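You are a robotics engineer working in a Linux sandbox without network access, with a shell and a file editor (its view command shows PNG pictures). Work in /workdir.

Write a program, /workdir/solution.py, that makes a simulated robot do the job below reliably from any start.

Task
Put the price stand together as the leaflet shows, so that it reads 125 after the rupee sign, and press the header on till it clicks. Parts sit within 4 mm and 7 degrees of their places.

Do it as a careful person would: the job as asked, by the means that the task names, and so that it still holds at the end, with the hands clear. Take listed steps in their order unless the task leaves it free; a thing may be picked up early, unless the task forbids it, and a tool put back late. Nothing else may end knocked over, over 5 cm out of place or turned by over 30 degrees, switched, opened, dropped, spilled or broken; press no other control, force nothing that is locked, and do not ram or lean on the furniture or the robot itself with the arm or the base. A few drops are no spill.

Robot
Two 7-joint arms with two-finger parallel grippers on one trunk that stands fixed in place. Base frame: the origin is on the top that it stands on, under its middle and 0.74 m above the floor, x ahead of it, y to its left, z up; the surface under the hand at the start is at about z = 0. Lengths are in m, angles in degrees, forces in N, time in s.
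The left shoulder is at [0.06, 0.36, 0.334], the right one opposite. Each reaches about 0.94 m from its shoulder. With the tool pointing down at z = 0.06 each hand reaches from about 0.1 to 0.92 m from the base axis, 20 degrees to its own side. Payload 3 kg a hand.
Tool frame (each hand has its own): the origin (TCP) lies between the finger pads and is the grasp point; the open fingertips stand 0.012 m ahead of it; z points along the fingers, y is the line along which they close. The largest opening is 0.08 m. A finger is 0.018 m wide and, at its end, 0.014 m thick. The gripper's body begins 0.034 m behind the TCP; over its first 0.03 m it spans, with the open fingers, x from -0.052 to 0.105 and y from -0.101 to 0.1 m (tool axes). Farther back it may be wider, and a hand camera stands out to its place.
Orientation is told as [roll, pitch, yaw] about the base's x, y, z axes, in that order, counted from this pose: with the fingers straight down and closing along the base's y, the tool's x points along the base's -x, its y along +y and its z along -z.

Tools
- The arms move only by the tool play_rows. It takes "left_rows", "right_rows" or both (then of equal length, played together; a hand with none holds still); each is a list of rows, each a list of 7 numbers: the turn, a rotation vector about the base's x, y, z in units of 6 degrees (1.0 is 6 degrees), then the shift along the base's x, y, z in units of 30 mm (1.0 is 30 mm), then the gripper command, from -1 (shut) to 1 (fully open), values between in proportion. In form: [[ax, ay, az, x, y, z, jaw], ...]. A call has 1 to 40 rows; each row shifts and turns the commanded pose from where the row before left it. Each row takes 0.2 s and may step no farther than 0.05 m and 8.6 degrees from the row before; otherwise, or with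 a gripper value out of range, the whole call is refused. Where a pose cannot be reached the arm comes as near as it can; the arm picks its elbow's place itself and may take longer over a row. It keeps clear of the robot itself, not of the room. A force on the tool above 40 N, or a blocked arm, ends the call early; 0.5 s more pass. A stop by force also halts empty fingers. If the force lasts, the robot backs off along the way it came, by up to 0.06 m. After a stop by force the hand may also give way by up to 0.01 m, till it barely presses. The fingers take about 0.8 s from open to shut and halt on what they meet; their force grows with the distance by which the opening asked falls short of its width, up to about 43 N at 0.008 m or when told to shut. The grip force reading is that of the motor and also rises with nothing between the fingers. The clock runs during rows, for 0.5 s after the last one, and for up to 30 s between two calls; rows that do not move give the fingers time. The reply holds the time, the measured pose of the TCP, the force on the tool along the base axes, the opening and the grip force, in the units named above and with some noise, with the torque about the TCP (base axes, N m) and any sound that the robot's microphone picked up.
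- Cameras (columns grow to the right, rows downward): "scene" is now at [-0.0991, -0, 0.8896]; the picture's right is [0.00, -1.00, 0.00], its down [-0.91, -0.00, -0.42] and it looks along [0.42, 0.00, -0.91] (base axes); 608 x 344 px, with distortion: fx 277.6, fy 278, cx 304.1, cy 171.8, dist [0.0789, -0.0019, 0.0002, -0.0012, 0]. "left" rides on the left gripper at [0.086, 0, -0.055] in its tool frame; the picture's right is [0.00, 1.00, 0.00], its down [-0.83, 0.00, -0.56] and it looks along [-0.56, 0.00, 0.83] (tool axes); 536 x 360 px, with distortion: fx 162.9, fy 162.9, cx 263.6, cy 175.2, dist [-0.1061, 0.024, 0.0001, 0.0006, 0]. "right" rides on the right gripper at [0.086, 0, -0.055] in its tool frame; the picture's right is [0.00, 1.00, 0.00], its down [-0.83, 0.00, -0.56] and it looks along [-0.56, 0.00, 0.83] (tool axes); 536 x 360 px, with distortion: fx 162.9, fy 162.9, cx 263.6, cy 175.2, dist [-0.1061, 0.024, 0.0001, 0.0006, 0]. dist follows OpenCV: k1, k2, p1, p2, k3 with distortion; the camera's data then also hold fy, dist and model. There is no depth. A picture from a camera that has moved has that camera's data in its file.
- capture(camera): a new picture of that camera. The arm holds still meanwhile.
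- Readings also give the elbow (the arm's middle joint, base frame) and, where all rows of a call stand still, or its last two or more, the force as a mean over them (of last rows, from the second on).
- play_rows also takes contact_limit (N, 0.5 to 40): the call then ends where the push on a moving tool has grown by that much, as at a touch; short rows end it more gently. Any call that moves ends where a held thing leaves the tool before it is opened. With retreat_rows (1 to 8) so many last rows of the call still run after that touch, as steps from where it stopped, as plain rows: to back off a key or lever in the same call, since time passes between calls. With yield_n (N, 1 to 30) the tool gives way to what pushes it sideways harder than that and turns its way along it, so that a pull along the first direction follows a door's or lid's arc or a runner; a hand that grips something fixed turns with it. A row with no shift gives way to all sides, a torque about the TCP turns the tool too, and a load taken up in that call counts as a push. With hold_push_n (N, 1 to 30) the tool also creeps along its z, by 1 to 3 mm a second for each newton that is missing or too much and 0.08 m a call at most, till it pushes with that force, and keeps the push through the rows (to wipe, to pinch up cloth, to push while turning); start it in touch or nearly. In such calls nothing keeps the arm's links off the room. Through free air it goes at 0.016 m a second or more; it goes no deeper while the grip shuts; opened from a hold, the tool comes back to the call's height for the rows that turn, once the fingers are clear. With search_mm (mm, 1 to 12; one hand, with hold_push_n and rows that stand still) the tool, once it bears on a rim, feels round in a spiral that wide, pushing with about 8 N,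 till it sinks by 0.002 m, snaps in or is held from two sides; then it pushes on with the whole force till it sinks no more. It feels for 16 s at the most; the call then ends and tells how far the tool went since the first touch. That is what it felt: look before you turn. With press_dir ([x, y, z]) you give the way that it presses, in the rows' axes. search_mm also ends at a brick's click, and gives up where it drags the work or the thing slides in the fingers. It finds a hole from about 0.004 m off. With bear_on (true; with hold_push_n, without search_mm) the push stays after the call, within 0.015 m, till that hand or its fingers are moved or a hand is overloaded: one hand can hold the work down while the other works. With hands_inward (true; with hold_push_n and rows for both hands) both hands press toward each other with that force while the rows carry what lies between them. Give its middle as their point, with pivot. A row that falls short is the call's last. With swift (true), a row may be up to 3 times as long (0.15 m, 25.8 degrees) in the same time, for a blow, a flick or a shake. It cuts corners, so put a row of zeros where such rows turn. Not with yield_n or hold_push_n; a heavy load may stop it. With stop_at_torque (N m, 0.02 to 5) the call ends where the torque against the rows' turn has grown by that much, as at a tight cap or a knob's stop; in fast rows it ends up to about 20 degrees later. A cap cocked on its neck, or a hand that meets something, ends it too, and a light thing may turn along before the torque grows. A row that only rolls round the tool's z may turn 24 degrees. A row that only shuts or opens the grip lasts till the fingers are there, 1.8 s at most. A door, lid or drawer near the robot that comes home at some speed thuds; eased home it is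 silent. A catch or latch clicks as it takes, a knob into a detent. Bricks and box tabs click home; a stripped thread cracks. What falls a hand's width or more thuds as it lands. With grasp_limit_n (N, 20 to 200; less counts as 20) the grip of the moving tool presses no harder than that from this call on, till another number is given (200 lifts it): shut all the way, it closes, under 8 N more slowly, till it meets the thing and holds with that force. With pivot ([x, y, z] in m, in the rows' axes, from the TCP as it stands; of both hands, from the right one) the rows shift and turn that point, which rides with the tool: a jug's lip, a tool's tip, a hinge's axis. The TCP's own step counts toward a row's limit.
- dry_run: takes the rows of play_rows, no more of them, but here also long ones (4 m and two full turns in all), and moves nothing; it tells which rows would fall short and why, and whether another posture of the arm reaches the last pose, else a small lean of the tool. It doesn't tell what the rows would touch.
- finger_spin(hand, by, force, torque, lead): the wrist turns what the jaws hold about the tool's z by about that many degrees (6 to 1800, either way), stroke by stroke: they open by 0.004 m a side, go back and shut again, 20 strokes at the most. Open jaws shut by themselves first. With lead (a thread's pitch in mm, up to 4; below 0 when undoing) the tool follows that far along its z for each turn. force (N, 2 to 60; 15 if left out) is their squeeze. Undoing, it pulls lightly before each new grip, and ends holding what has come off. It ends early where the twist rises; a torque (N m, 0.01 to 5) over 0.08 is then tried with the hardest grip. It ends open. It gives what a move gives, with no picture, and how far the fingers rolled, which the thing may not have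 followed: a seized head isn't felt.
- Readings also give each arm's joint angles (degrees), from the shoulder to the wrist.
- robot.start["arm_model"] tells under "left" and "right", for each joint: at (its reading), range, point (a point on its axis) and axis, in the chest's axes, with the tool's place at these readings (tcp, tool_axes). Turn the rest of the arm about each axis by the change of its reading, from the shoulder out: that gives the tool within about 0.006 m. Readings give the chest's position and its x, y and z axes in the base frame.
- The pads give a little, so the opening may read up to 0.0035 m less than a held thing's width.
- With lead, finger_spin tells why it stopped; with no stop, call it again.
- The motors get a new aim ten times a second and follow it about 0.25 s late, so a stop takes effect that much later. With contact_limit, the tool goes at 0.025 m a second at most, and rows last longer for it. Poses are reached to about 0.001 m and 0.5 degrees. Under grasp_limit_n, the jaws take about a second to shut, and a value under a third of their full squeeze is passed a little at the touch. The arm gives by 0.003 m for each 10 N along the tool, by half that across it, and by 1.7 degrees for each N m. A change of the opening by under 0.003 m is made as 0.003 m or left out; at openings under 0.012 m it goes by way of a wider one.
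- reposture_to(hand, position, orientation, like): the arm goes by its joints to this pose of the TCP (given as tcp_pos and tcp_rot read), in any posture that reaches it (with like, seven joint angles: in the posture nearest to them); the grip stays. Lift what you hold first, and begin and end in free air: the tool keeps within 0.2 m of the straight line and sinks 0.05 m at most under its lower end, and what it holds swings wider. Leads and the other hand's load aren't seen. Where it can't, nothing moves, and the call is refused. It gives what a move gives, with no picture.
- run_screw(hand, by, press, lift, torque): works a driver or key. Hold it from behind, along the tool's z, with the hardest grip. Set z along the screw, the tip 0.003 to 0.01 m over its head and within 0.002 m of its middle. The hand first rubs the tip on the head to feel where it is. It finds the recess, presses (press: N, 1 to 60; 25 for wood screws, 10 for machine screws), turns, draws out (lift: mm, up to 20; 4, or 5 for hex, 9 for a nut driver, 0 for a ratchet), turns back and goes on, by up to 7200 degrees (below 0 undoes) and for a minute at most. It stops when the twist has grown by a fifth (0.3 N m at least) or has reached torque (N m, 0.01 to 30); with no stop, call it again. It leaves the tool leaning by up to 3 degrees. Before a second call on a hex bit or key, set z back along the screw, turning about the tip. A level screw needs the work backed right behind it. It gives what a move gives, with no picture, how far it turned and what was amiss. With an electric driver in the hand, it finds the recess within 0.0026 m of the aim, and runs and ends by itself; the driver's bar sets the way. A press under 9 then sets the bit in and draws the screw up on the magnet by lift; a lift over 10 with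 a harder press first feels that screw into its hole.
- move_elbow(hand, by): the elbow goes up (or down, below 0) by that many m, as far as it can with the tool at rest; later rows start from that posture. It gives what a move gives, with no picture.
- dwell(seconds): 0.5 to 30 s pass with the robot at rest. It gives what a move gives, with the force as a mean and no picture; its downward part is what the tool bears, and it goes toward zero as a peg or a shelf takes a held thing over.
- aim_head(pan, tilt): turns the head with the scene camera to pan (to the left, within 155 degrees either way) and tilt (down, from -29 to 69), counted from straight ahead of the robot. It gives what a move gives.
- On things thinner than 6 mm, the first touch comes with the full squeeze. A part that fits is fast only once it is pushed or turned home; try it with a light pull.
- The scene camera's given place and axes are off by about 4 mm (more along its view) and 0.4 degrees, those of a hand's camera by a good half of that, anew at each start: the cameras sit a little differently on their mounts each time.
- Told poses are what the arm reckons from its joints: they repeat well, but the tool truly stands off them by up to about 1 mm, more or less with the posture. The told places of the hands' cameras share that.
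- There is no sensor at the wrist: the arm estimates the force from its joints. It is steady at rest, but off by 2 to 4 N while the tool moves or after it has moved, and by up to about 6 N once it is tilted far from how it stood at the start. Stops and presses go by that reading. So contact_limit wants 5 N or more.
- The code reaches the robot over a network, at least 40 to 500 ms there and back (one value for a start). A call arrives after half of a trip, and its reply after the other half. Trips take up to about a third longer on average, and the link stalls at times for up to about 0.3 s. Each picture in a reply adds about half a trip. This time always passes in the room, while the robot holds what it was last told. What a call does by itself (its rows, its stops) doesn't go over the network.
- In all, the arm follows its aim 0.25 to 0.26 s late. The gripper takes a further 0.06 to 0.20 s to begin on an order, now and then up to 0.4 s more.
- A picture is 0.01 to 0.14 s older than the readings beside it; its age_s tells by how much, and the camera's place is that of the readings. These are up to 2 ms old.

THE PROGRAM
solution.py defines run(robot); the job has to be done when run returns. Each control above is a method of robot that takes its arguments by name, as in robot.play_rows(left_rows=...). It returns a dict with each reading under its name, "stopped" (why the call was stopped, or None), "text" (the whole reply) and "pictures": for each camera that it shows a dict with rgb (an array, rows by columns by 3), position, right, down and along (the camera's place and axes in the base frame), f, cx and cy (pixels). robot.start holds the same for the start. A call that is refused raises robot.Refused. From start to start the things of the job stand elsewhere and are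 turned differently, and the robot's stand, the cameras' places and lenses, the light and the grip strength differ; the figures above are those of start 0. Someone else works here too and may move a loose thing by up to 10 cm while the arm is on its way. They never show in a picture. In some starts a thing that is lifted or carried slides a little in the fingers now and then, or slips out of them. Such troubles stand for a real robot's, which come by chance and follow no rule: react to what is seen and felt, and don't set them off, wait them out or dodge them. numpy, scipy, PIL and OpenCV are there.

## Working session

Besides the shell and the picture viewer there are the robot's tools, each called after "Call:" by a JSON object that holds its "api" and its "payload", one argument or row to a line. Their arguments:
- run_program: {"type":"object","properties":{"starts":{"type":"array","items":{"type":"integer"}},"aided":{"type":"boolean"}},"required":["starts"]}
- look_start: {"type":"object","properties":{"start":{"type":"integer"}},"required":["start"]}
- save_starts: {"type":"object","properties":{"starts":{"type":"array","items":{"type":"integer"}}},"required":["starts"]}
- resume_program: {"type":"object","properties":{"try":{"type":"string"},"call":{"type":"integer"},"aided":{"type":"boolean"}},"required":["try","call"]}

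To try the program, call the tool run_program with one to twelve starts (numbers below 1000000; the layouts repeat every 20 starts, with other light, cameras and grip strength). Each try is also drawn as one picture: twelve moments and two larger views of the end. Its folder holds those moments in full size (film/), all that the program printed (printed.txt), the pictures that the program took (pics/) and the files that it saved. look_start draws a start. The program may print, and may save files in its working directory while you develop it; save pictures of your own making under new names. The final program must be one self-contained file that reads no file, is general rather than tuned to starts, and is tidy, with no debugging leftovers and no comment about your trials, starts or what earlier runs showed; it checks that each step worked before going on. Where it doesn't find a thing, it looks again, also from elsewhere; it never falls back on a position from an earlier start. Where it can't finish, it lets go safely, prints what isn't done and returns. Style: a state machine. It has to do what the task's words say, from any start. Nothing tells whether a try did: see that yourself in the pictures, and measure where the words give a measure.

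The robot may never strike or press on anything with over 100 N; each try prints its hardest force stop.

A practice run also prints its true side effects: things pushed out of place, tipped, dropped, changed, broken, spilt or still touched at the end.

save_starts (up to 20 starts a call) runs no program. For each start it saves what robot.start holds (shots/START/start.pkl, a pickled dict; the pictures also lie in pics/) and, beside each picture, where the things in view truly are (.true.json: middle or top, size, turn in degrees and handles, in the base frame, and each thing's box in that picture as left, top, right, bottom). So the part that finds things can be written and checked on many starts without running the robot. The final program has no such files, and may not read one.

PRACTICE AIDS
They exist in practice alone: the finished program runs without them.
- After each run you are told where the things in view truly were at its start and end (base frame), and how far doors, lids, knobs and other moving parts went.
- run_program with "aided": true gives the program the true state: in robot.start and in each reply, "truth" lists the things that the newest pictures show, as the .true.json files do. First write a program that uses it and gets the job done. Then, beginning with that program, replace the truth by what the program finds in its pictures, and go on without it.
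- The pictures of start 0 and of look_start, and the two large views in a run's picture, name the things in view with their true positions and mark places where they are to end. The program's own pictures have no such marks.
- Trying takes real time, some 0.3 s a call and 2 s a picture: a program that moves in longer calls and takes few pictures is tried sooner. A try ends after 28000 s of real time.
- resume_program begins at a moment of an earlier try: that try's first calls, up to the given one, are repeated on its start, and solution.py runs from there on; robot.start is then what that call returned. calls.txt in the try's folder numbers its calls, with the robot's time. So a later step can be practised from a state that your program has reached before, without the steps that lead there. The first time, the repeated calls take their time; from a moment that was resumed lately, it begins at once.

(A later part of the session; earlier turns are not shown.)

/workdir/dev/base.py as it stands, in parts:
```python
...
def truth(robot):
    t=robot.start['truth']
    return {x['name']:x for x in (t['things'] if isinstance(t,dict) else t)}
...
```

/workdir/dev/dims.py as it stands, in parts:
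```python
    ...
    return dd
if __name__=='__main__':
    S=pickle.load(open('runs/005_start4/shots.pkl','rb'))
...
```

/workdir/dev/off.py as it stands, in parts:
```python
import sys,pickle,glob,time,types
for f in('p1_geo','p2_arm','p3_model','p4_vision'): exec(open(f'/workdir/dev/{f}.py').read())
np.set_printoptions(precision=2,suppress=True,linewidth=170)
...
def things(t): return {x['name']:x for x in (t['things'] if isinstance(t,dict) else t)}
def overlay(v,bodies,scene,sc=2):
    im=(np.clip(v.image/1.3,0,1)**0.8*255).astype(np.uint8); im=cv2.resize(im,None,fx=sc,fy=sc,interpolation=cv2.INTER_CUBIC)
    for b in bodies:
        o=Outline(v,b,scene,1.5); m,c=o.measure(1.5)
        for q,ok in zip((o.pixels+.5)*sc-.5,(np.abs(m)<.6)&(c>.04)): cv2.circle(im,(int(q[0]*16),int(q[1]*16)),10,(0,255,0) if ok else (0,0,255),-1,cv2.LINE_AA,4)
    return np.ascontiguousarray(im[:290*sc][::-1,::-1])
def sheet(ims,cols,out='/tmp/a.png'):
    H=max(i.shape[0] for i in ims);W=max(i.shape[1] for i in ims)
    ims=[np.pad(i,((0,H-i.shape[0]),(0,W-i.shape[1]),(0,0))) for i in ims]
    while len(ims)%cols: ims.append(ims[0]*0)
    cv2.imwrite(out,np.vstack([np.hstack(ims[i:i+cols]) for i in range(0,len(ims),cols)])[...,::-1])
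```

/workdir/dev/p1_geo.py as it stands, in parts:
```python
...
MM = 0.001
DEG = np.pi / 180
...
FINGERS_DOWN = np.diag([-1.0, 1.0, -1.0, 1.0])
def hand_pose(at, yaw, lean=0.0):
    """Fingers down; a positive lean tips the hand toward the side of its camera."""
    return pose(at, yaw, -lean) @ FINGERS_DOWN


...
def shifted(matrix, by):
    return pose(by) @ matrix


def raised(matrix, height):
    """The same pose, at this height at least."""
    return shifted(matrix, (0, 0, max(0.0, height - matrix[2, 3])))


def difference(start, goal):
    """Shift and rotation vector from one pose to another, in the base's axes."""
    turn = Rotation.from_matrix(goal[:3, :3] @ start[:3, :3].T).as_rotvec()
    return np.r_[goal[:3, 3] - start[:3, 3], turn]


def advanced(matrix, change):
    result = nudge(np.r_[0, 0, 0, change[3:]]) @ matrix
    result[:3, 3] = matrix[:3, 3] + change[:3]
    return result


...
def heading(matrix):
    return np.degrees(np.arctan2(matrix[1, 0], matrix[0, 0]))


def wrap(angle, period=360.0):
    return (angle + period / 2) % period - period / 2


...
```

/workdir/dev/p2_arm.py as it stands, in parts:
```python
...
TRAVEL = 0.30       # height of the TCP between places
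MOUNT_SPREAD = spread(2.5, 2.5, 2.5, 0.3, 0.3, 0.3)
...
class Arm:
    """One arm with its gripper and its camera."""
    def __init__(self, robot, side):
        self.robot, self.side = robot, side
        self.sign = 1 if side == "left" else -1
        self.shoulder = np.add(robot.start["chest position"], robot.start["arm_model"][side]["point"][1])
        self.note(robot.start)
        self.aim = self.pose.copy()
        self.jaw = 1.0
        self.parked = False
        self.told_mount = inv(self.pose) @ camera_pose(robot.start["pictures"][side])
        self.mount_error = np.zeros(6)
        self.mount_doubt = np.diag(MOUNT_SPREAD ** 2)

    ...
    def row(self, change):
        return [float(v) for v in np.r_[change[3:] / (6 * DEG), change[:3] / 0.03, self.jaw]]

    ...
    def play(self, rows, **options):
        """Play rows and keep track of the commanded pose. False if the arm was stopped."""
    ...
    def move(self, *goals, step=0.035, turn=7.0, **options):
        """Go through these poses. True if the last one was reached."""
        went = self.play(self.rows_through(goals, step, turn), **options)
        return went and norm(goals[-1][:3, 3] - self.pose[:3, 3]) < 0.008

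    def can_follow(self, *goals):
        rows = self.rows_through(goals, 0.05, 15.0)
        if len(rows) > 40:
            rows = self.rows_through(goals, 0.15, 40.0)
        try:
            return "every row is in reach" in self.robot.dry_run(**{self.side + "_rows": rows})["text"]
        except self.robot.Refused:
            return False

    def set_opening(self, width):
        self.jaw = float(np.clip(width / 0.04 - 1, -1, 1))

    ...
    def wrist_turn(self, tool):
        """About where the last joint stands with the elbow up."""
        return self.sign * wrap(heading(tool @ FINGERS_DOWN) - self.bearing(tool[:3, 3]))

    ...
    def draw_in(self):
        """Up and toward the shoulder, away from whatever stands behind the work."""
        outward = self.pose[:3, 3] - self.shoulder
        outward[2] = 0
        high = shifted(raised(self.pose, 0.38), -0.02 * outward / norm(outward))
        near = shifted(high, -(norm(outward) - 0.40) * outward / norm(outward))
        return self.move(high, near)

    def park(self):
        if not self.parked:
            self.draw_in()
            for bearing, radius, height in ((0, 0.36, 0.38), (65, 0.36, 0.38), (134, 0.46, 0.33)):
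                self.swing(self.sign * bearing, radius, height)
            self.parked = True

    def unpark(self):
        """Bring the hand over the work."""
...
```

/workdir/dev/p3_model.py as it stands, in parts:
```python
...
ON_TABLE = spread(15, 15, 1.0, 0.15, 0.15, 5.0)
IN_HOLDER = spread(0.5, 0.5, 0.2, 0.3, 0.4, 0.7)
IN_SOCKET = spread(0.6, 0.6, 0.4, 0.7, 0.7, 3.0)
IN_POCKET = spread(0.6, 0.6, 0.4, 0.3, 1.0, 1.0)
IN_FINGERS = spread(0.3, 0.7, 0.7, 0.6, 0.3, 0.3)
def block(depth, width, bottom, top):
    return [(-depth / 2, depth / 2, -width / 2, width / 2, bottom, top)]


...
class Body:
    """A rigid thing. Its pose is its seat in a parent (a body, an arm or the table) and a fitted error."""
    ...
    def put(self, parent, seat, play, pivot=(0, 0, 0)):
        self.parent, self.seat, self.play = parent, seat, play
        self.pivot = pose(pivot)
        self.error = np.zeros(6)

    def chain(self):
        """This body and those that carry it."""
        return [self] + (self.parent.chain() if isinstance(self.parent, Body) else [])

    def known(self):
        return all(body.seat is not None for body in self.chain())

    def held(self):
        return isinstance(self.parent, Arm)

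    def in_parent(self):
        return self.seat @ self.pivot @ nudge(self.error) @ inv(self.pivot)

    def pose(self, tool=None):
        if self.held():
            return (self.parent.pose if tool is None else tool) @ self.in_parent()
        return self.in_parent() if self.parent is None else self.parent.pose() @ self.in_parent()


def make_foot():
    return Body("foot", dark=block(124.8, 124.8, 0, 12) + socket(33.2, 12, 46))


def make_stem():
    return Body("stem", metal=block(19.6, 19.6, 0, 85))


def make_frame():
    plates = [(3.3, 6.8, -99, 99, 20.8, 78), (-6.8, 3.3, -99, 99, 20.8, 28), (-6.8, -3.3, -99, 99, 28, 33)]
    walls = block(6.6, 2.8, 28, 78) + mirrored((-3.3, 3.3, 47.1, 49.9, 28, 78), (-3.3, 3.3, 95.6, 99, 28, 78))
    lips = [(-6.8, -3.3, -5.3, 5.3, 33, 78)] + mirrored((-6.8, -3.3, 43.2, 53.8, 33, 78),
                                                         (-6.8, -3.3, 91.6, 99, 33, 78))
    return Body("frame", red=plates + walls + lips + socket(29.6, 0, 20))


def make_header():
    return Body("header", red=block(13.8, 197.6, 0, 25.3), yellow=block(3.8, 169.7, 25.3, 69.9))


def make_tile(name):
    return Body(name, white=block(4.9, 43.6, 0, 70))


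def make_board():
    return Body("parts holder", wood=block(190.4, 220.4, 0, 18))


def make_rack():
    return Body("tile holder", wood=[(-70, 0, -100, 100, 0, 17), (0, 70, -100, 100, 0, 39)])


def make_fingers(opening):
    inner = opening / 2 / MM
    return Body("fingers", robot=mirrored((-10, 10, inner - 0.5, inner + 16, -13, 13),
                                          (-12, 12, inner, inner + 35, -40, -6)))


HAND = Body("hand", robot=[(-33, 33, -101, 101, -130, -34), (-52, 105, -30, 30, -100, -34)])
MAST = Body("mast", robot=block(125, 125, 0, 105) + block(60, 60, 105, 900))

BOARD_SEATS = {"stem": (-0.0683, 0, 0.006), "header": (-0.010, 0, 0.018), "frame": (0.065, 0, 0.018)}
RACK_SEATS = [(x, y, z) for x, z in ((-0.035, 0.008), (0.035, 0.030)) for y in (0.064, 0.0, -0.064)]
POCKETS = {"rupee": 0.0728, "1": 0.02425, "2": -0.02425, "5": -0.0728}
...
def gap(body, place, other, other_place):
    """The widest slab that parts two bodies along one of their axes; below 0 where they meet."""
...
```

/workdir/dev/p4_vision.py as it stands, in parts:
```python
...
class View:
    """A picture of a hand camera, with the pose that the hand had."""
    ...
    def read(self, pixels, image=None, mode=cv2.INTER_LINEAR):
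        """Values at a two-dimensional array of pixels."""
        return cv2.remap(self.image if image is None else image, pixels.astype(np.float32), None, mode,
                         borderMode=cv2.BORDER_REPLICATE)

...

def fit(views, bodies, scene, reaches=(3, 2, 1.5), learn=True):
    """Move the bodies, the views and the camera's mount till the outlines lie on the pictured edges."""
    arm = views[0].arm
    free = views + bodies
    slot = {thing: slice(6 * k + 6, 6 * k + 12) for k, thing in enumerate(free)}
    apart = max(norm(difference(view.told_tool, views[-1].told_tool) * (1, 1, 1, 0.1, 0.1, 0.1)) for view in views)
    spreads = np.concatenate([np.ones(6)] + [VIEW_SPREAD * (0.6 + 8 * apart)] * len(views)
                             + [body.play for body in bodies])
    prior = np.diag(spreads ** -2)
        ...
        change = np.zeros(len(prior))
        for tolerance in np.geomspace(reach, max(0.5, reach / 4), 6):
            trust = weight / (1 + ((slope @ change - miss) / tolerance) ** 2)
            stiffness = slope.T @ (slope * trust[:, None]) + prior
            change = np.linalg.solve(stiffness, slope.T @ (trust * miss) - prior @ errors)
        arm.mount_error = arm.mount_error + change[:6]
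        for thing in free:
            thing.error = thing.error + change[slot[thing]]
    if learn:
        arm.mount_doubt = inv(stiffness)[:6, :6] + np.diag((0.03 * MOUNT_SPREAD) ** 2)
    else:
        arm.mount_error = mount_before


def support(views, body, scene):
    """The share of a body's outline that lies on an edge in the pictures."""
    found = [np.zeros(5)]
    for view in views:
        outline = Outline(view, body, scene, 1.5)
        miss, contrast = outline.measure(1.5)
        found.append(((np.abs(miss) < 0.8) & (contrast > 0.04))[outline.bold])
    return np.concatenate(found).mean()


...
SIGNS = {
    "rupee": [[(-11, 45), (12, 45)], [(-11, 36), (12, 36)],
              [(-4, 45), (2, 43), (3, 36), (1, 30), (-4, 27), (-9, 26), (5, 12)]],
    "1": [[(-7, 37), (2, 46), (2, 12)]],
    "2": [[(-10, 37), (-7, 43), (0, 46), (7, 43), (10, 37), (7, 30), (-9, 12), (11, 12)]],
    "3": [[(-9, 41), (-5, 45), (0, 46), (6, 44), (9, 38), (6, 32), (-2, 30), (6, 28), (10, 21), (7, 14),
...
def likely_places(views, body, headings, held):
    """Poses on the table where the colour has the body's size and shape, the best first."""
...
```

View /tmp/a.png

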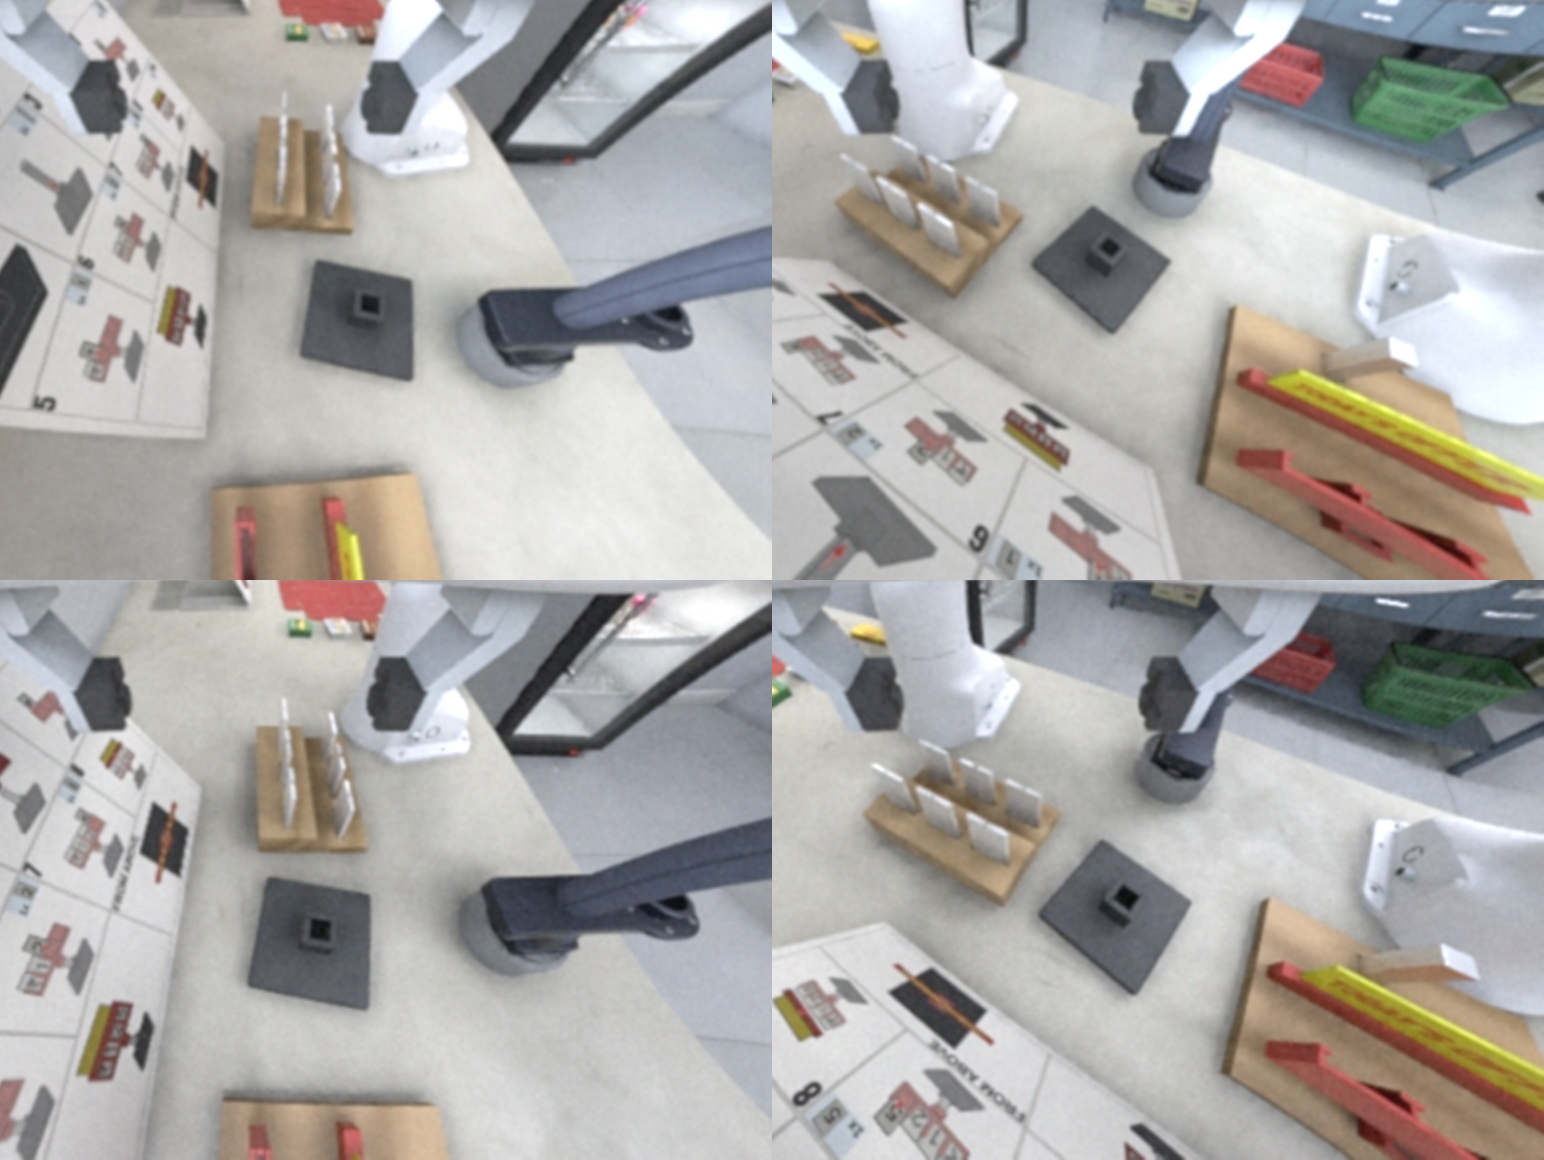

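```bash
cd /workdir; python - <<'E'
s=open('dev/p4_vision.py').read()
s=s.replace("def fit(views, bodies, scene, reaches=(3, 2, 1.5), learn=True):","def fit(views, bodies, scene, reaches=(3, 2, 1.5)):")
s=s.replace('''    if learn:
        arm.mount_doubt = inv(stiffness)[:6, :6] + np.diag((0.03 * MOUNT_SPREAD) ** 2)
    else:
        arm.mount_error = mount_before
''','''    arm.mount_doubt = inv(stiffness)[:6, :6] + np.diag((0.04 * MOUNT_SPREAD) ** 2)
''')
open('dev/p4_vision.py','w').write(s)
s=open('dev/p3_model.py').read()
s=s.replace('''MAST = Body("mast", robot=block(125, 125, 0, 105) + block(60, 60, 105, 900))
''','''MAST = Body("mast", robot=block(110, 110, 0, 60) + block(90, 70, 60, 140) + block(50, 50, 140, 900))
''')
open('dev/p3_model.py','w').write(s)
s=open('dev/p2_arm.py').read()
s=s.replace('''        self.parked = False
        self.told''','''        self.parked = self.calibrated = False
        self.told''')
open('dev/p2_arm.py','w').write(s)
E
cat > dev/p5_job.py <<'E'
# ---------------------------------------------------------------- the job

ORDER = ["stem", "frame", "rupee", "1", "2", "5", "header"]
LOOK_OUTS = [[(0.32, 0.13, 30), (0.30, 0.03, 90), (0.30, 0.11, 150)],      # x, y across the middle, yaw
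             [(0.40, 0.25, 90), (0.28, 0.18, 60), (0.24, -0.02, 60)],
             [(0.38, 0.0, 0), (0.38, 0.05, 130), (0.34, 0.24, 120)]]


class Trouble(Exception):
    """The job cannot go on."""


class Kind:
    """How a part is gripped and where it goes."""

    def __init__(self, carrier, seat, depth, thickness, grip_height, offsets, turns):
        self.carrier, self.seat, self.depth, self.thickness = carrier, pose(seat), depth, thickness
        self.grip_height, self.offsets, self.turns = grip_height, offsets, turns


class Plan:
    """A grip in the part's own axes, with the part counted as turned so much at its holder and in its seat."""

    def __init__(self, grip, turn_from, turn_to, cost):
        self.grip, self.turn_from, self.turn_to, self.cost = grip, pose(yaw=turn_from), pose(yaw=turn_to), cost


class Job:
    def __init__(self, robot):
        self.robot = robot
        self.arm, self.idle = Arm(robot, "right"), Arm(robot, "left")
        self.foot, self.board, self.rack = make_foot(), make_board(), make_rack()
        self.parts = {part.name: part for part in (make_stem(), make_frame(), make_header())}
        for name, part in self.parts.items():
            part.put(self.board, pose(BOARD_SEATS[name]), IN_HOLDER)
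        self.tiles = [make_tile("tile") for _ in RACK_SEATS]
        for tile, seat in zip(self.tiles, RACK_SEATS):
            tile.put(self.rack, pose(seat), IN_HOLDER)
        stem, frame, header = self.parts.values()
        self.bodies = [self.foot, self.board, self.rack, stem, frame, header] + self.tiles
        self.kinds = {"stem": Kind(self.foot, (0, 0, 0.012), 0.034, 0.020, 0.073, (0,), (0, 90, 180, 270)),
                      "frame": Kind(stem, (0, 0, 0.0642), 0.0208, 0.014, 0.068, (0, 0.0485, -0.0485), (0,)),
                      "header": Kind(frame, (0, 0, 0.078), 0.020, 0.004, 0.050,
                                     (0, 0.02, -0.02, 0.04, -0.04), (0, 180))}
        for name, across in POCKETS.items():
            self.kinds[name] = Kind(frame, (0, across, 0.028), 0.050, 0.005, 0.066, (0, 0.008, -0.008), (0,))
        self.todo = list(ORDER)
        self.views = []
        self.plan = self.home = None
        self.counts = {}
        self.slid = {self.board: 0.0, self.rack: 0.0}
        self.stuck_arms = set()

    @property
    def part(self):
        return self.parts[self.todo[0]]

    @property
    def kind(self):
        return self.kinds[self.todo[0]]

    def count(self, what, most):
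        """Count a repeat within the present step, and give up after too many."""
        key = self.todo[0], what
        self.counts[key] = self.counts.get(key, 0) + 1
        if self.counts[key] > most:
            raise Trouble(f"{what} did not succeed for the part '{self.todo[0]}'")
        return self.counts[key]

    def scene(self):
        return [body for body in self.bodies if body.known()]

    def family(self, root):
        return [body for body in self.scene() if root in body.chain()]

    def load(self):
        return [body for body in self.scene() if body.held()]

    def source(self):
        """The thing on the table that the next part comes from."""
        return self.part.chain()[-1] if self.todo[0] in self.parts else self.rack

    # ---- room for the hand

    def room(self, tool, opening=None, skip=()):
        """The gap between the hand at this pose, with what it holds, and everything else."""
        fingers = make_fingers(self.arm.width if opening is None else opening)
        movers = [(HAND, tool), (fingers, tool)] + [(body, body.pose(tool)) for body in self.load()]
        others = [(body, body.pose()) for body in self.scene() if not body.held() and body not in skip]
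        return min(gap(*mover, *other) for mover in movers for other in others + [(MAST, np.eye(4))])

    def base_room(self, tool):
        """How far the gripper's body stays from the axes of both arms' bases."""
        rim = carry(tool, [(x, y, z) for x in (-0.035, 0.035) for y in (-0.1, -0.05, 0, 0.05, 0.1)
                           for z in (-0.04, -0.1)] + [(0.105, 0, -0.06)])
        return min(norm(rim[:, :2] - arm.shoulder[:2], axis=1).min() for arm in (self.arm, self.idle))

    def clear_of(self, tool):
        """The same pose, raised till the hand has room."""
        while self.room(tool) < 0.007 and tool[2, 3] < TRAVEL:
            tool = shifted(tool, (0, 0, 0.005))
        return tool

    def gate(self, tool):
        """The pose at travel height from which the hand comes down to this one, clear of the shoulders."""
        tool = raised(tool, TRAVEL)
        while self.base_room(tool) < 0.14:
            tool = shifted(tool, (0.01, 0, 0))
        return tool

    def go(self, *goals, **options):
        if not self.arm.move(*goals, **options) and self.arm.stopped and self.arm.width > 0.002:
            raise Trouble("the arm was stopped on its way: " + str(self.arm.stopped))

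    def rise(self):
        if self.arm.pose[2, 3] < TRAVEL - 0.01:
            self.go(shifted(self.arm.aim, (0, 0, 0.02)), self.gate(shifted(self.arm.aim, (0, 0, 0.02))))

    def settle(self, goal, rounds=4):
        """Go to a pose and take out what the joints' friction leaves of the way."""
        self.go(goal, step=0.012)
        for _ in range(rounds):
            miss = difference(self.arm.pose, goal)
            if norm(miss[:3]) < 0.35 * MM and norm(miss[3:]) < 0.2 * DEG:
                break
            self.go(advanced(self.arm.aim, 0.8 * miss))

    # ---- looking

    def look(self, *places, anew=True):
        """Take a picture from each of these poses, or from where the hand is."""
        if anew:
            self.views = []
        for place in places or [None]:
            if place is not None:
                self.go(place)
            picture = self.robot.capture(camera=self.arm.side)["pictures"][self.arm.side]
            self.views.append(View(self.arm, picture))

    def trial(self, root, place):
        """How well a thing on the table fits the pictures near this place, and the pose that it then has."""
        arm = self.arm
        kept = root.seat, root.error, arm.mount_error, arm.mount_doubt, [view.error for view in self.views]
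        root.put(None, place, ON_TABLE)
        fit(self.views, [root], self.scene(), (6, 4, 2.5, 1.5))
        result = support(self.views, root, self.scene()), root.pose()
        root.seat, root.error, arm.mount_error, arm.mount_doubt, errors = kept
        for view, error in zip(self.views, errors):
            view.error = error
        return result

    def locate(self, root):
        """Find a thing on the table in the present views: where it was, or else anywhere."""
        quality, place = self.trial(root, root.pose()) if root.known() else (0, None)
        if quality < 0.75:
            middle = heading(root.pose()) if root.known() else (-7 if root is self.foot else 0)
            others = [body.pose()[:3, 3] for body in (self.foot, self.board, self.rack)
                      if body is not root and body.known()]
            places = likely_places(self.views, root, middle + np.arange(-45, 46, 3), self.load())
            trials = [self.trial(root, place) for place in places
                      if all(norm(place[:3, 3] - other) > 0.06 for other in others)]
            quality, place = max(trials + [(quality, place)], key=lambda trial: trial[0])
        if quality >= 0.7:
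            root.put(None, pose((*place[:2, 3], 0), heading(place)), ON_TABLE)
        return quality >= 0.7

    def track(self, *roots):
        """Bring these things, with all that they carry, and the held part up to date."""
        if not all(self.locate(root) for root in roots):
            return False
        fit(self.views, sum((self.family(root) for root in roots), self.load()), self.scene())
        return True

    def face_view(self, tiles):
        """A pose that the arm can reach from which the fronts of all these tiles show well."""
        faces = np.array([tile.pose() @ pose((0, 0, 0.03)) for tile in tiles])
        middle = pose(faces[:, :3, 3].mean(0), heading(faces[0]))
        choices = []
        for yaw, back, side, height in itertools.product(range(-90, 91, 30), (0.0, 0.03, 0.06, 0.09, 0.12),
                                                         (0.0, 0.05, 0.1), (0.1, 0.13, 0.16, 0.2)):
            tool = middle @ hand_pose((-back, -np.sign(yaw) * side, height), yaw)
            camera = tool @ self.arm.told_mount
            rays = faces[:, :3, 3] - camera[:3, 3]
            local = rays @ camera[:3, :3]
            framed = (np.abs(local[:, 0]) < 1.3 * local[:, 2]) & (np.abs(local[:, 1] / local[:, 2] + 0.33) < 0.57)
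            if framed.all() and self.arm.strain(tool) < 1 and self.base_room(tool) > 0.1:
                choices.append((-((rays @ middle[:3, 0]) / norm(rays, axis=1) ** 2).min(), tool))
        roomy = (tool for _, tool in sorted(choices, key=lambda choice: choice[0]) if self.room(tool) > 0.02)
        return next((tool for tool in itertools.islice(roomy, 12) if self.arm.can_follow(self.gate(tool), tool)), None)

    # ---- planning

    def plans(self, arm, part, kind, seat):
        """The grips with which an arm might take a part and seat it, the easiest first."""
        found = []
        for turn, yaw, offset, lean in itertools.product(
                (0, 90) if 90 in kind.turns else (0,), (90, -90), kind.offsets, range(-32, 33, 8)):
            grip = hand_pose((0, offset, kind.grip_height), yaw, lean)
            pick = part.pose() @ pose(yaw=turn) @ grip
            opening = kind.thickness + 0.02
            if (arm.strain(pick) > 1 or self.base_room(pick) < 0.065 or gap(HAND, grip, part, np.eye(4)) < 0.002
                    or self.room(pick, opening, [part]) < 0.004):
                continue
            for turn_to in kind.turns if seat is not None else (0,):
                place = pick if seat is None else seat @ pose(yaw=turn_to) @ grip
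                swing = abs(arm.wrist_turn(pick) - arm.wrist_turn(place))
                strain = max(arm.strain(tool) for tool in (pick, self.gate(pick), self.gate(place), place))
                if strain > 1 or swing > 165 or self.room(place, opening, [part]) < 0.0005:
                    continue
                cramp = max(0.0, 0.115 - min(self.base_room(pick), self.base_room(place)))
                cost = (abs(lean) / 16 + abs(offset) / (max(kind.offsets) or 1) + swing / 150
                        + 6 * max(0.0, strain - 0.85) + 60 * cramp)
                found.append(Plan(grip, turn, turn_to, cost))
        return sorted(found, key=lambda plan: plan.cost)

    def first_in_reach(self, plans, part, seat):
        for plan in plans[:14]:
            pick = part.pose() @ plan.turn_from @ plan.grip
            above = shifted(pick, (0, 0, 0.045))
            way = [self.gate(above), above, pick, above, self.gate(above)]
            if seat is not None:
                place = seat @ plan.turn_to @ plan.grip
                way += [self.gate(place), shifted(place, (0, 0, 0.06)), place]
            if self.arm.can_follow(*way):
                return plan
        return None

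    def seat_pose(self):
        return self.kind.carrier.pose() @ self.kind.seat

    def take_hold(self, part, kind, plan):
        """Come down on a part, looking on the way, and grip it. False if it was not there to be gripped."""
        root = part.chain()[-1]
        before = root.pose()

        def above(height, aside=0.0):
            return part.pose() @ plan.turn_from @ pose((aside, 0, height)) @ plan.grip

        self.arm.set_opening(0.06)
        self.look(self.gate(above(0.045)))
        if not self.track(root) or norm(difference(before, root.pose())[:3]) > 0.01:
            return False
        aside = 0.03 * max((1, -1), key=lambda sign: self.base_room(above(0.06, 0.03 * sign)))
        self.look(self.clear_of(above(0.06, aside)), self.clear_of(above(0.035)))
        if (not self.track(root) or norm(difference(before, root.pose())[:3]) > 0.01
                or support(self.views, part, self.scene()) < 0.4):
            return False
        self.arm.grip(kind.thickness + 0.02)
        if not self.arm.move(above(0.004), step=0.005, contact_limit=8):
            self.go(above(0.04))
            return False
        self.settle(above(0), rounds=2)
        self.arm.grip(0)
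        self.views = []
        if abs(self.arm.width - kind.thickness) > 0.003:
            self.let_go(kind)
            return False
        return True

    def let_go(self, kind):
        self.arm.grip(kind.thickness + 0.016)
        self.go(shifted(self.arm.aim, (0, 0, 0.04)), step=0.01)
        self.views = []

    # ---- the states; each returns the next

    def begin(self):
        self.arm.draw_in()
        self.idle.park()
        self.arm.unpark()
        return self.survey

    def swap_arms(self):
        self.rise()
        self.arm.park()
        self.arm, self.idle = self.idle, self.arm
        self.arm.unpark()
        return self.survey

    def survey(self):
        """Find the foot and the holder of the next part, from further look-outs if need be."""
        self.count("looking round", 12)
        self.rise()
        roots = [self.foot] + ([] if self.load() else [self.source()])
        if not self.load():
            self.arm.set_opening(0.08)
        self.views = []
        across = -self.arm.sign
        for look_outs in LOOK_OUTS:
            self.look(*[hand_pose((x, 0.03 + across * y, TRAVEL + 0.02), across * yaw) for x, y, yaw in look_outs],
                      anew=False)
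            if self.track(*roots):
                return self.carry if self.load() else self.choose
        raise Trouble("the foot or the holder was not found")

    def read_tiles(self):
        """Look at the tiles from the front and tell them apart."""
        self.count("reading the tiles", 4)
        tiles = [tile for tile in self.tiles if tile.parent is self.rack]
        tool = self.face_view(tiles)
        if tool is None:
            return self.swap_arms
        self.look(self.gate(tool), tool)
        found = self.track(self.rack)
        scores = np.array([read_sign(self.views, tile, self.scene()) for tile in tiles])
        self.rise()
        names = {list(SIGNS)[sign]: tiles[row] for row, sign in zip(*linear_sum_assignment(-scores))
                 if scores[row, sign] > 0.5}
        if not found or any(name not in names for name in POCKETS):
            return self.survey
        for name, tile in names.items():
            tile.name = name
        self.parts.update(names)
        return self.choose

    def choose(self):
        """Settle on an arm and a grip for the next part."""
        if not self.todo:
            return self.finish
        if not self.source().known():
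            return self.swap_arms if self.arm.side == "right" else self.survey
        if self.todo[0] not in self.parts:
            return self.read_tiles
        self.count("planning", 20)
        self.rise()
        own, other = ([] if arm in self.stuck_arms else self.plans(arm, self.part, self.kind, self.seat_pose())
                      for arm in (self.arm, self.idle))
        if other and (not own or other[0].cost + 1.2 < own[0].cost):
            return self.swap_arms
        self.plan = self.first_in_reach(own, self.part, self.seat_pose())
        if self.plan:
            return self.pick
        self.stuck_arms.add(self.arm)
        return self.swap_arms if other else self.make_room

    def make_room(self):
        """Slide the holder a little away from the arms' bases, by a part that stands in it."""
        holder = self.source()
        if self.slid.get(holder, 1) > 0.03:
            raise Trouble(f"no arm can reach the part '{self.todo[0]}'")
        self.count("making room", 6)
        handles = [part for part in self.family(holder) if part is not holder and part.name != "stem"]
        for handle in sorted(handles, key=lambda part: (-round(part.in_parent()[0, 3], 2), abs(part.seat[1, 3]))):
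            kind = self.kinds.get(handle.name, self.kinds["1"])
            plan = self.first_in_reach(self.plans(self.arm, handle, kind, None), handle, None)
            if plan:
                break
        else:
            return self.swap_arms
        if self.take_hold(handle, kind, plan):
            start = self.arm.pose
            self.arm.move(shifted(self.arm.aim, (0.021, 0, 0)), step=0.002, contact_limit=15)
            moved = difference(start, self.arm.pose)[:3] * (1, 1, 0)
            holder.seat = shifted(holder.seat, 0.9 * moved)
            self.slid[holder] += norm(moved)
            self.stuck_arms.clear()
            self.let_go(kind)
            self.look(self.gate(self.arm.aim))
            if self.track(holder):
                return self.choose
        return self.survey

    def pick(self):
        self.count("picking up", 8)
        part, plan = self.part, self.plan
        if not self.take_hold(part, self.kind, plan):
            return self.survey
        self.home = part.parent, part.seat
        slip = difference(plan.grip, inv(part.pose() @ plan.turn_from) @ self.arm.pose) * (0, 1, 1, 1, 0, 0)
        grip = advanced(plan.grip, slip)
        part.put(self.arm, inv(grip), IN_FINGERS, grip[:3, 3])
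        self.go(shifted(self.arm.aim, (0, 0, 0.025)), step=0.005)
        return self.carry if self.holding() else self.lost

    def holding(self):
        return self.arm.width > self.kind.thickness / 2

    def lost(self):
        """The part has left the fingers."""
        parent, seat = self.home
        self.part.put(parent, seat, IN_HOLDER)
        self.arm.grip(0.06)
        return self.survey

    def over_seat(self, height, aside=0.0):
        """The hand's pose that has the held part this high over its seat."""
        return self.seat_pose() @ pose((aside, 0, height)) @ self.plan.turn_to @ inv(self.part.in_parent())

    def carry(self):
        self.rise()
        if self.holding():
            self.go(self.gate(self.over_seat(0)), step=0.025)
        if not self.holding():
            return self.lost
        self.look()
        return self.align if self.track(self.foot) else self.survey

    def align(self):
        """Look at the part and its seat together, from both sides."""
        self.count("lining up", 8)
        mouth = self.kind.depth
        self.views = []
        for height, aside in ((0.03, 0.03), (0.012, -0.025), (0.008, 0.0)):
            self.look(self.clear_of(self.over_seat(mouth + height, aside)), anew=False)
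            if not self.holding():
                return self.lost
            if not self.track(self.foot):
                return self.survey
        return self.insert

    def height_over_seat(self):
        return (inv(self.seat_pose()) @ self.part.pose())[2, 3]

    def insert(self):
        mouth = self.kind.depth
        self.settle(self.over_seat(mouth + 0.005), rounds=1)
        self.settle(self.over_seat(mouth + 0.0025))
        start = self.arm.aim
        down = -self.seat_pose()[:3, 2]
        marks = [(0.0075, 0.001), (mouth, 0.003), (mouth + 0.006, 0.001)]
        rows, done = [], 0.0
        for mark, step in marks:
            count = int(np.ceil((mark - done) / step))
            rows += [self.arm.row(np.r_[down * (mark - done) / count, 0, 0, 0])] * count
            done = mark
        self.arm.play(rows, contact_limit=6)
        if not self.holding():
            return self.lost
        height = self.height_over_seat()
        if height > mouth - 0.004:
            self.go(shifted(start, -0.008 * down))
            return self.align
        return self.press

    def press(self):
        down = -self.seat_pose()[:3, 2]
        if self.todo[0] == "header" or self.height_over_seat() > 0.001:
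            self.arm.move(shifted(self.arm.aim, down * (self.height_over_seat() + 0.012)), step=0.001, contact_limit=25)
        return self.release

    def release(self):
        part, kind = self.part, self.kind
        sitting = inv(self.seat_pose()) @ part.pose() @ inv(self.plan.turn_to)
        part.put(kind.carrier, kind.seat, IN_POCKET if part in self.tiles else IN_SOCKET)
        self.let_go(kind)
        self.arm.set_opening(0.07)
        start = self.arm.aim
        normal = self.seat_pose()[:3, 0]
        self.look(*[self.clear_of(shifted(start, aside * normal)) for aside in (0.035, -0.04)])
        self.track(self.foot)
        return self.next_part

    def next_part(self):
        self.todo.pop(0)
        self.stuck_arms.clear()
        return self.choose

    def finish(self):
        self.rise()
        return None


def run(robot):
    job = Job(robot)
    state = job.begin
    try:
        while state:
            state = state()
    except Trouble as trouble:
        print("Not done:", ", ".join(job.todo), "-", trouble)
E
cat > dev/debug.py <<'E'


# ======================= DEV ONLY =======================
import pickle, time, traceback, re as _re
np.set_printoptions(precision=2, suppress=True, linewidth=200)
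_NAMES={'foot':'price stand foot','stem':'square stem','frame':'price frame','header':'offer header','rupee':'rupee sign tile','1':'figure one tile','2':'figure two tile','5':'figure five tile','3':'figure three tile','7':'figure seven tile','parts holder':'parts holder','tile holder':'tile holder'}
U=np.array([1e3,1e3,1e3,57.3,57.3,57.3])
class _Rec:
    def __init__(s,robot):
        s._r=robot; s.start=robot.start; s.Refused=robot.Refused; s.calls=[]; s.truth={}; s.t=0; s.f=open('log.txt','w')
    def log(s,*a): print('%3d %6.1f'%(len(s.calls),s.t),*a,file=s.f,flush=True)
    def __getattr__(s,name):
        def call(**kw):
            try: r=getattr(s._r,name)(**kw)
            except s.Refused as e:
                s.calls.append((name,kw,'REFUSED '+str(e))); s.log('   REFUSED',name,e); raise
            s.calls.append((name,kw,r)); s.t=r.get('t',s.t)
            if name=='capture' and r.get('truth'):
                t=r['truth']; s.truth={x['name']:x for x in (t['things'] if isinstance(t,dict) else t)}
            extra=[l for l in r['text'].split('\n') if not _re.match(r'(t|left_[\w ]+|right_[\w ]+|chest [\w]+|head pan, tilt|truth):',l)]
            if name=='dry_run':
                if 'every row' not in r['text']: s.log('   dry',r['text'][:170].replace('\n',' '))
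            elif name!='capture' and (r['stopped'] or extra): s.log('   !!',name,{k:v for k,v in kw.items() if 'rows' not in k},'STOP' if r['stopped'] else '',' | '.join(extra)[:260])
            return r
        return call
def _wrap(cls,name,after=None,before=None):
    f=getattr(cls,name)
    def g(self,*a,**k):
        if before: before(self,*a)
        r=f(self,*a,**k)
        if after: after(self,r,*a)
        return r
    g.__name__=name; setattr(cls,name,g)
def _off(job,b):
    t=job.robot.truth.get(_NAMES.get(b.name))
    if not t: return ''
    P=b.pose(); c=carry(P,[0,0,b.height/2])
    return 'T%s/%.1f/t%s'%(((c-t['centre'])*1e3).round(1),wrap(heading(P)-t['yaw']-90,90),t['tilt'])
def _track(job,r,*roots):
    sc=job.scene(); out=[]
    show=list(roots)+([job.part] if job.todo and job.todo[0] in job.parts else [])+([job.kind.carrier] if job.todo and job.foot in roots else [])
    for b in dict.fromkeys(show):
        if b.known(): out.append('%s s%.2f %s %s'%(b.name[:6],support(job.views,b,sc),'' if b.parent is None else (b.error*U).round(1),_off(job,b)))
    job.robot.log('  track',r,len(job.views),' ; '.join(out))
    if _HOOK: _HOOK(job,roots)
_HOOK=None
_wrap(Job,'track',_track)
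_wrap(Job,'settle',lambda j,r,goal,*a: j.robot.log('  settle',(difference(goal,j.arm.pose)*U).round(2),'F',j.arm.force))
_wrap(Arm,'grip',lambda a,r,w: a.robot.log('  grip',round(w,3),a.width,'F',a.force))
_wrap(Job,'first_in_reach',lambda j,r,plans,*a: j.robot.log('  plan',j.arm.side,len(plans),r and (plans.index(r),'cost %.2f'%r.cost,'off',r.grip[1,3].round(3),'yaw',round(heading(r.grip@FINGERS_DOWN)),'lean',round(np.degrees(np.arcsin(-r.grip[2,0]))*-1),round(heading(r.turn_from)),round(heading(r.turn_to)))))
_rs=read_sign
def read_sign(views,tile,scene):
    m=_rs(views,tile,scene); views[0].arm.robot.log('  sign',list(SIGNS)[m.argmax()],np.sort(m)[-2:].round(2)); return m
def _state(j,*a):
    pass
for _n in [n for n in 'begin swap_arms survey read_tiles choose make_room pick lost carry align insert press release check next_part finish give_up feel search regrip'.split() if hasattr(Job,n)]:
    def _b(j,*a,_n=_n):
        h=' h=%.1f F=%s w=%.1f'%(j.height_over_seat()*1e3,j.arm.force,j.arm.width*1e3) if j.load() and j.todo else ''
        j.robot.log(_n.upper(),j.todo[:1],j.arm.side[0],h,('mount',(j.arm.mount_error*U).round(2)) if _n in('insert',) else '')
    _wrap(Job,_n,before=_b)
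_run=run
def run(robot):
    rec=_Rec(robot); t0=time.time()
    try: _run(rec)
    except Exception:
        rec.log(traceback.format_exc()); raise
    finally:
        rec.log('END cpu %.0f'%(time.time()-t0))
        if not getattr(robot,'replay',False): pickle.dump(dict(start=rec.start,calls=rec.calls),open('rec.pkl','wb'))
E
cat > dev/build.sh <<'E'
#!/bin/bash
cd /workdir; cat dev/p1_geo.py dev/p2_arm.py dev/p3_model.py dev/p4_vision.py dev/p5_job.py > solution.py
[ "$1" = debug ] && cat dev/debug.py >> solution.py
python -m py_compile solution.py && rm -rf __pycache__; wc -l solution.py
E
chmod +x dev/build.sh; dev/build.sh debug
cat > dev/replay.py <<'E'
"""replay.py RUN [calls at which to draw the fit ...]: feeds the recorded replies to the present code"""
import sys,os,pickle,glob
src=''.join(open(f'/workdir/dev/{f}.py').read() for f in('p1_geo','p2_arm','p3_model','p4_vision','p5_job','debug'))
open('/tmp/src.py','w').write(src); exec(compile(src,'/tmp/src.py','exec'))
o=open('/workdir/dev/off.py').read(); exec(o[o.index('def overlay'):])
class Done(BaseException): pass
class Fake:
    replay=True
    class Refused(Exception): pass
    def __init__(s,run,stop=1e9):
        d=pickle.load(open(glob.glob(f'/workdir/runs/*{run}*/rec.pkl')[-1],'rb')); s.start=d['start']; s.calls=d['calls']; s.i=0; s.stop=stop
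    def __getattr__(s,name):
        def call(**kw):
            if s.i>=min(len(s.calls),s.stop): raise Done
            j=s.i
            if name=='capture':
                while j<len(s.calls) and s.calls[j][0]!='capture': j+=1
                if j>=len(s.calls): raise Done
            elif s.calls[j][0]!=name:
                if name=='dry_run': return dict(text='every row is in reach')
                while s.calls[j][0]=='dry_run': j+=1
                if s.calls[j][0]!=name: return s.last
            s.i=j+1; r=s.calls[j][2]
            if isinstance(r,str): raise s.Refused(r)
            if 'left_width' in r: s.last=r
            return r
        return call
if __name__=='__main__':
    at=[int(a) for a in sys.argv[2:]]; F=Fake(sys.argv[1],max(at)+1 if at else 1e9); ims=[]; os.chdir('/tmp')
    def hook(job,roots):
        if F.i in at: ims.extend(overlay(v,job.scene(),job.scene())[:,270:-270] for v in job.views[-3:])
    _HOOK=hook
    try: run(F)
    except Done: pass
    if ims: sheet(ims,3)
E
```

```text
1182 solution.py
```

Call:
{"api": "run_program", "payload": {
  "starts": [21],
  "aided": true
}}

```text
start 21: the program ran to its end; ended at 503 s after 399 calls; force stops 0; side effects: none; picture: runs/010_start21/film.png
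truly, at the start (base frame, m): price stand foot middle [0.28, 0.079, 0.023], turned 134.0 degrees; square stem middle [0.264, 0.323, 0.049], turned -85.0 degrees; price frame middle [0.396, 0.335, 0.057], turned -85.0 degrees; rupee sign tile middle [0.281, -0.16, 0.043], turned -93.0 degrees; figure one tile middle [0.347, -0.228, 0.065], turned -93.0 degrees; figure two tile middle [0.354, -0.1, 0.065], turned -93.0 degrees; figure five tile middle [0.284, -0.097, 0.043], turned -93.0 degrees; offer header middle [0.322, 0.328, 0.053], turned -85.0 degrees; price stand leaflet middle [0.582, 0.102, 0.133], turned -91.0 degrees; figure three tile middle [0.35, -0.164, 0.065], turned -93.0 degrees; tile holder middle [0.315, -0.162, 0.02], turned -93.0 degrees; figure seven tile middle [0.277, -0.224, 0.043], turned -93.0 degrees; parts holder middle [0.332, 0.329, 0.017], turned -85.0 degrees
truly, at the end (base frame, m): price stand foot middle [0.28, 0.079, 0.023], turned 134.0 degrees; square stem middle [0.28, 0.079, 0.057], turned -137.0 degrees; price frame middle [0.28, 0.079, 0.118], turned -137.0 degrees; rupee sign tile middle [0.333, 0.128, 0.142], turned -138.0 degrees; figure one tile middle [0.297, 0.095, 0.142], turned -137.0 degrees; figure two tile middle [0.262, 0.063, 0.142], turned -137.0 degrees; figure five tile middle [0.226, 0.03, 0.142], turned -137.0 degrees; offer header middle [0.28, 0.079, 0.192], turned -138.0 degrees; parts holder middle [0.332, 0.329, 0.017], turned -85.0 degrees; figure three tile middle [0.349, -0.164, 0.065], turned -93.0 degrees; price stand leaflet middle [0.582, 0.102, 0.133], turned -91.0 degrees; tile holder middle [0.314, -0.162, 0.02], turned -93.0 degrees; figure seven tile middle [0.276, -0.224, 0.043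], turned -93.0 degrees
```

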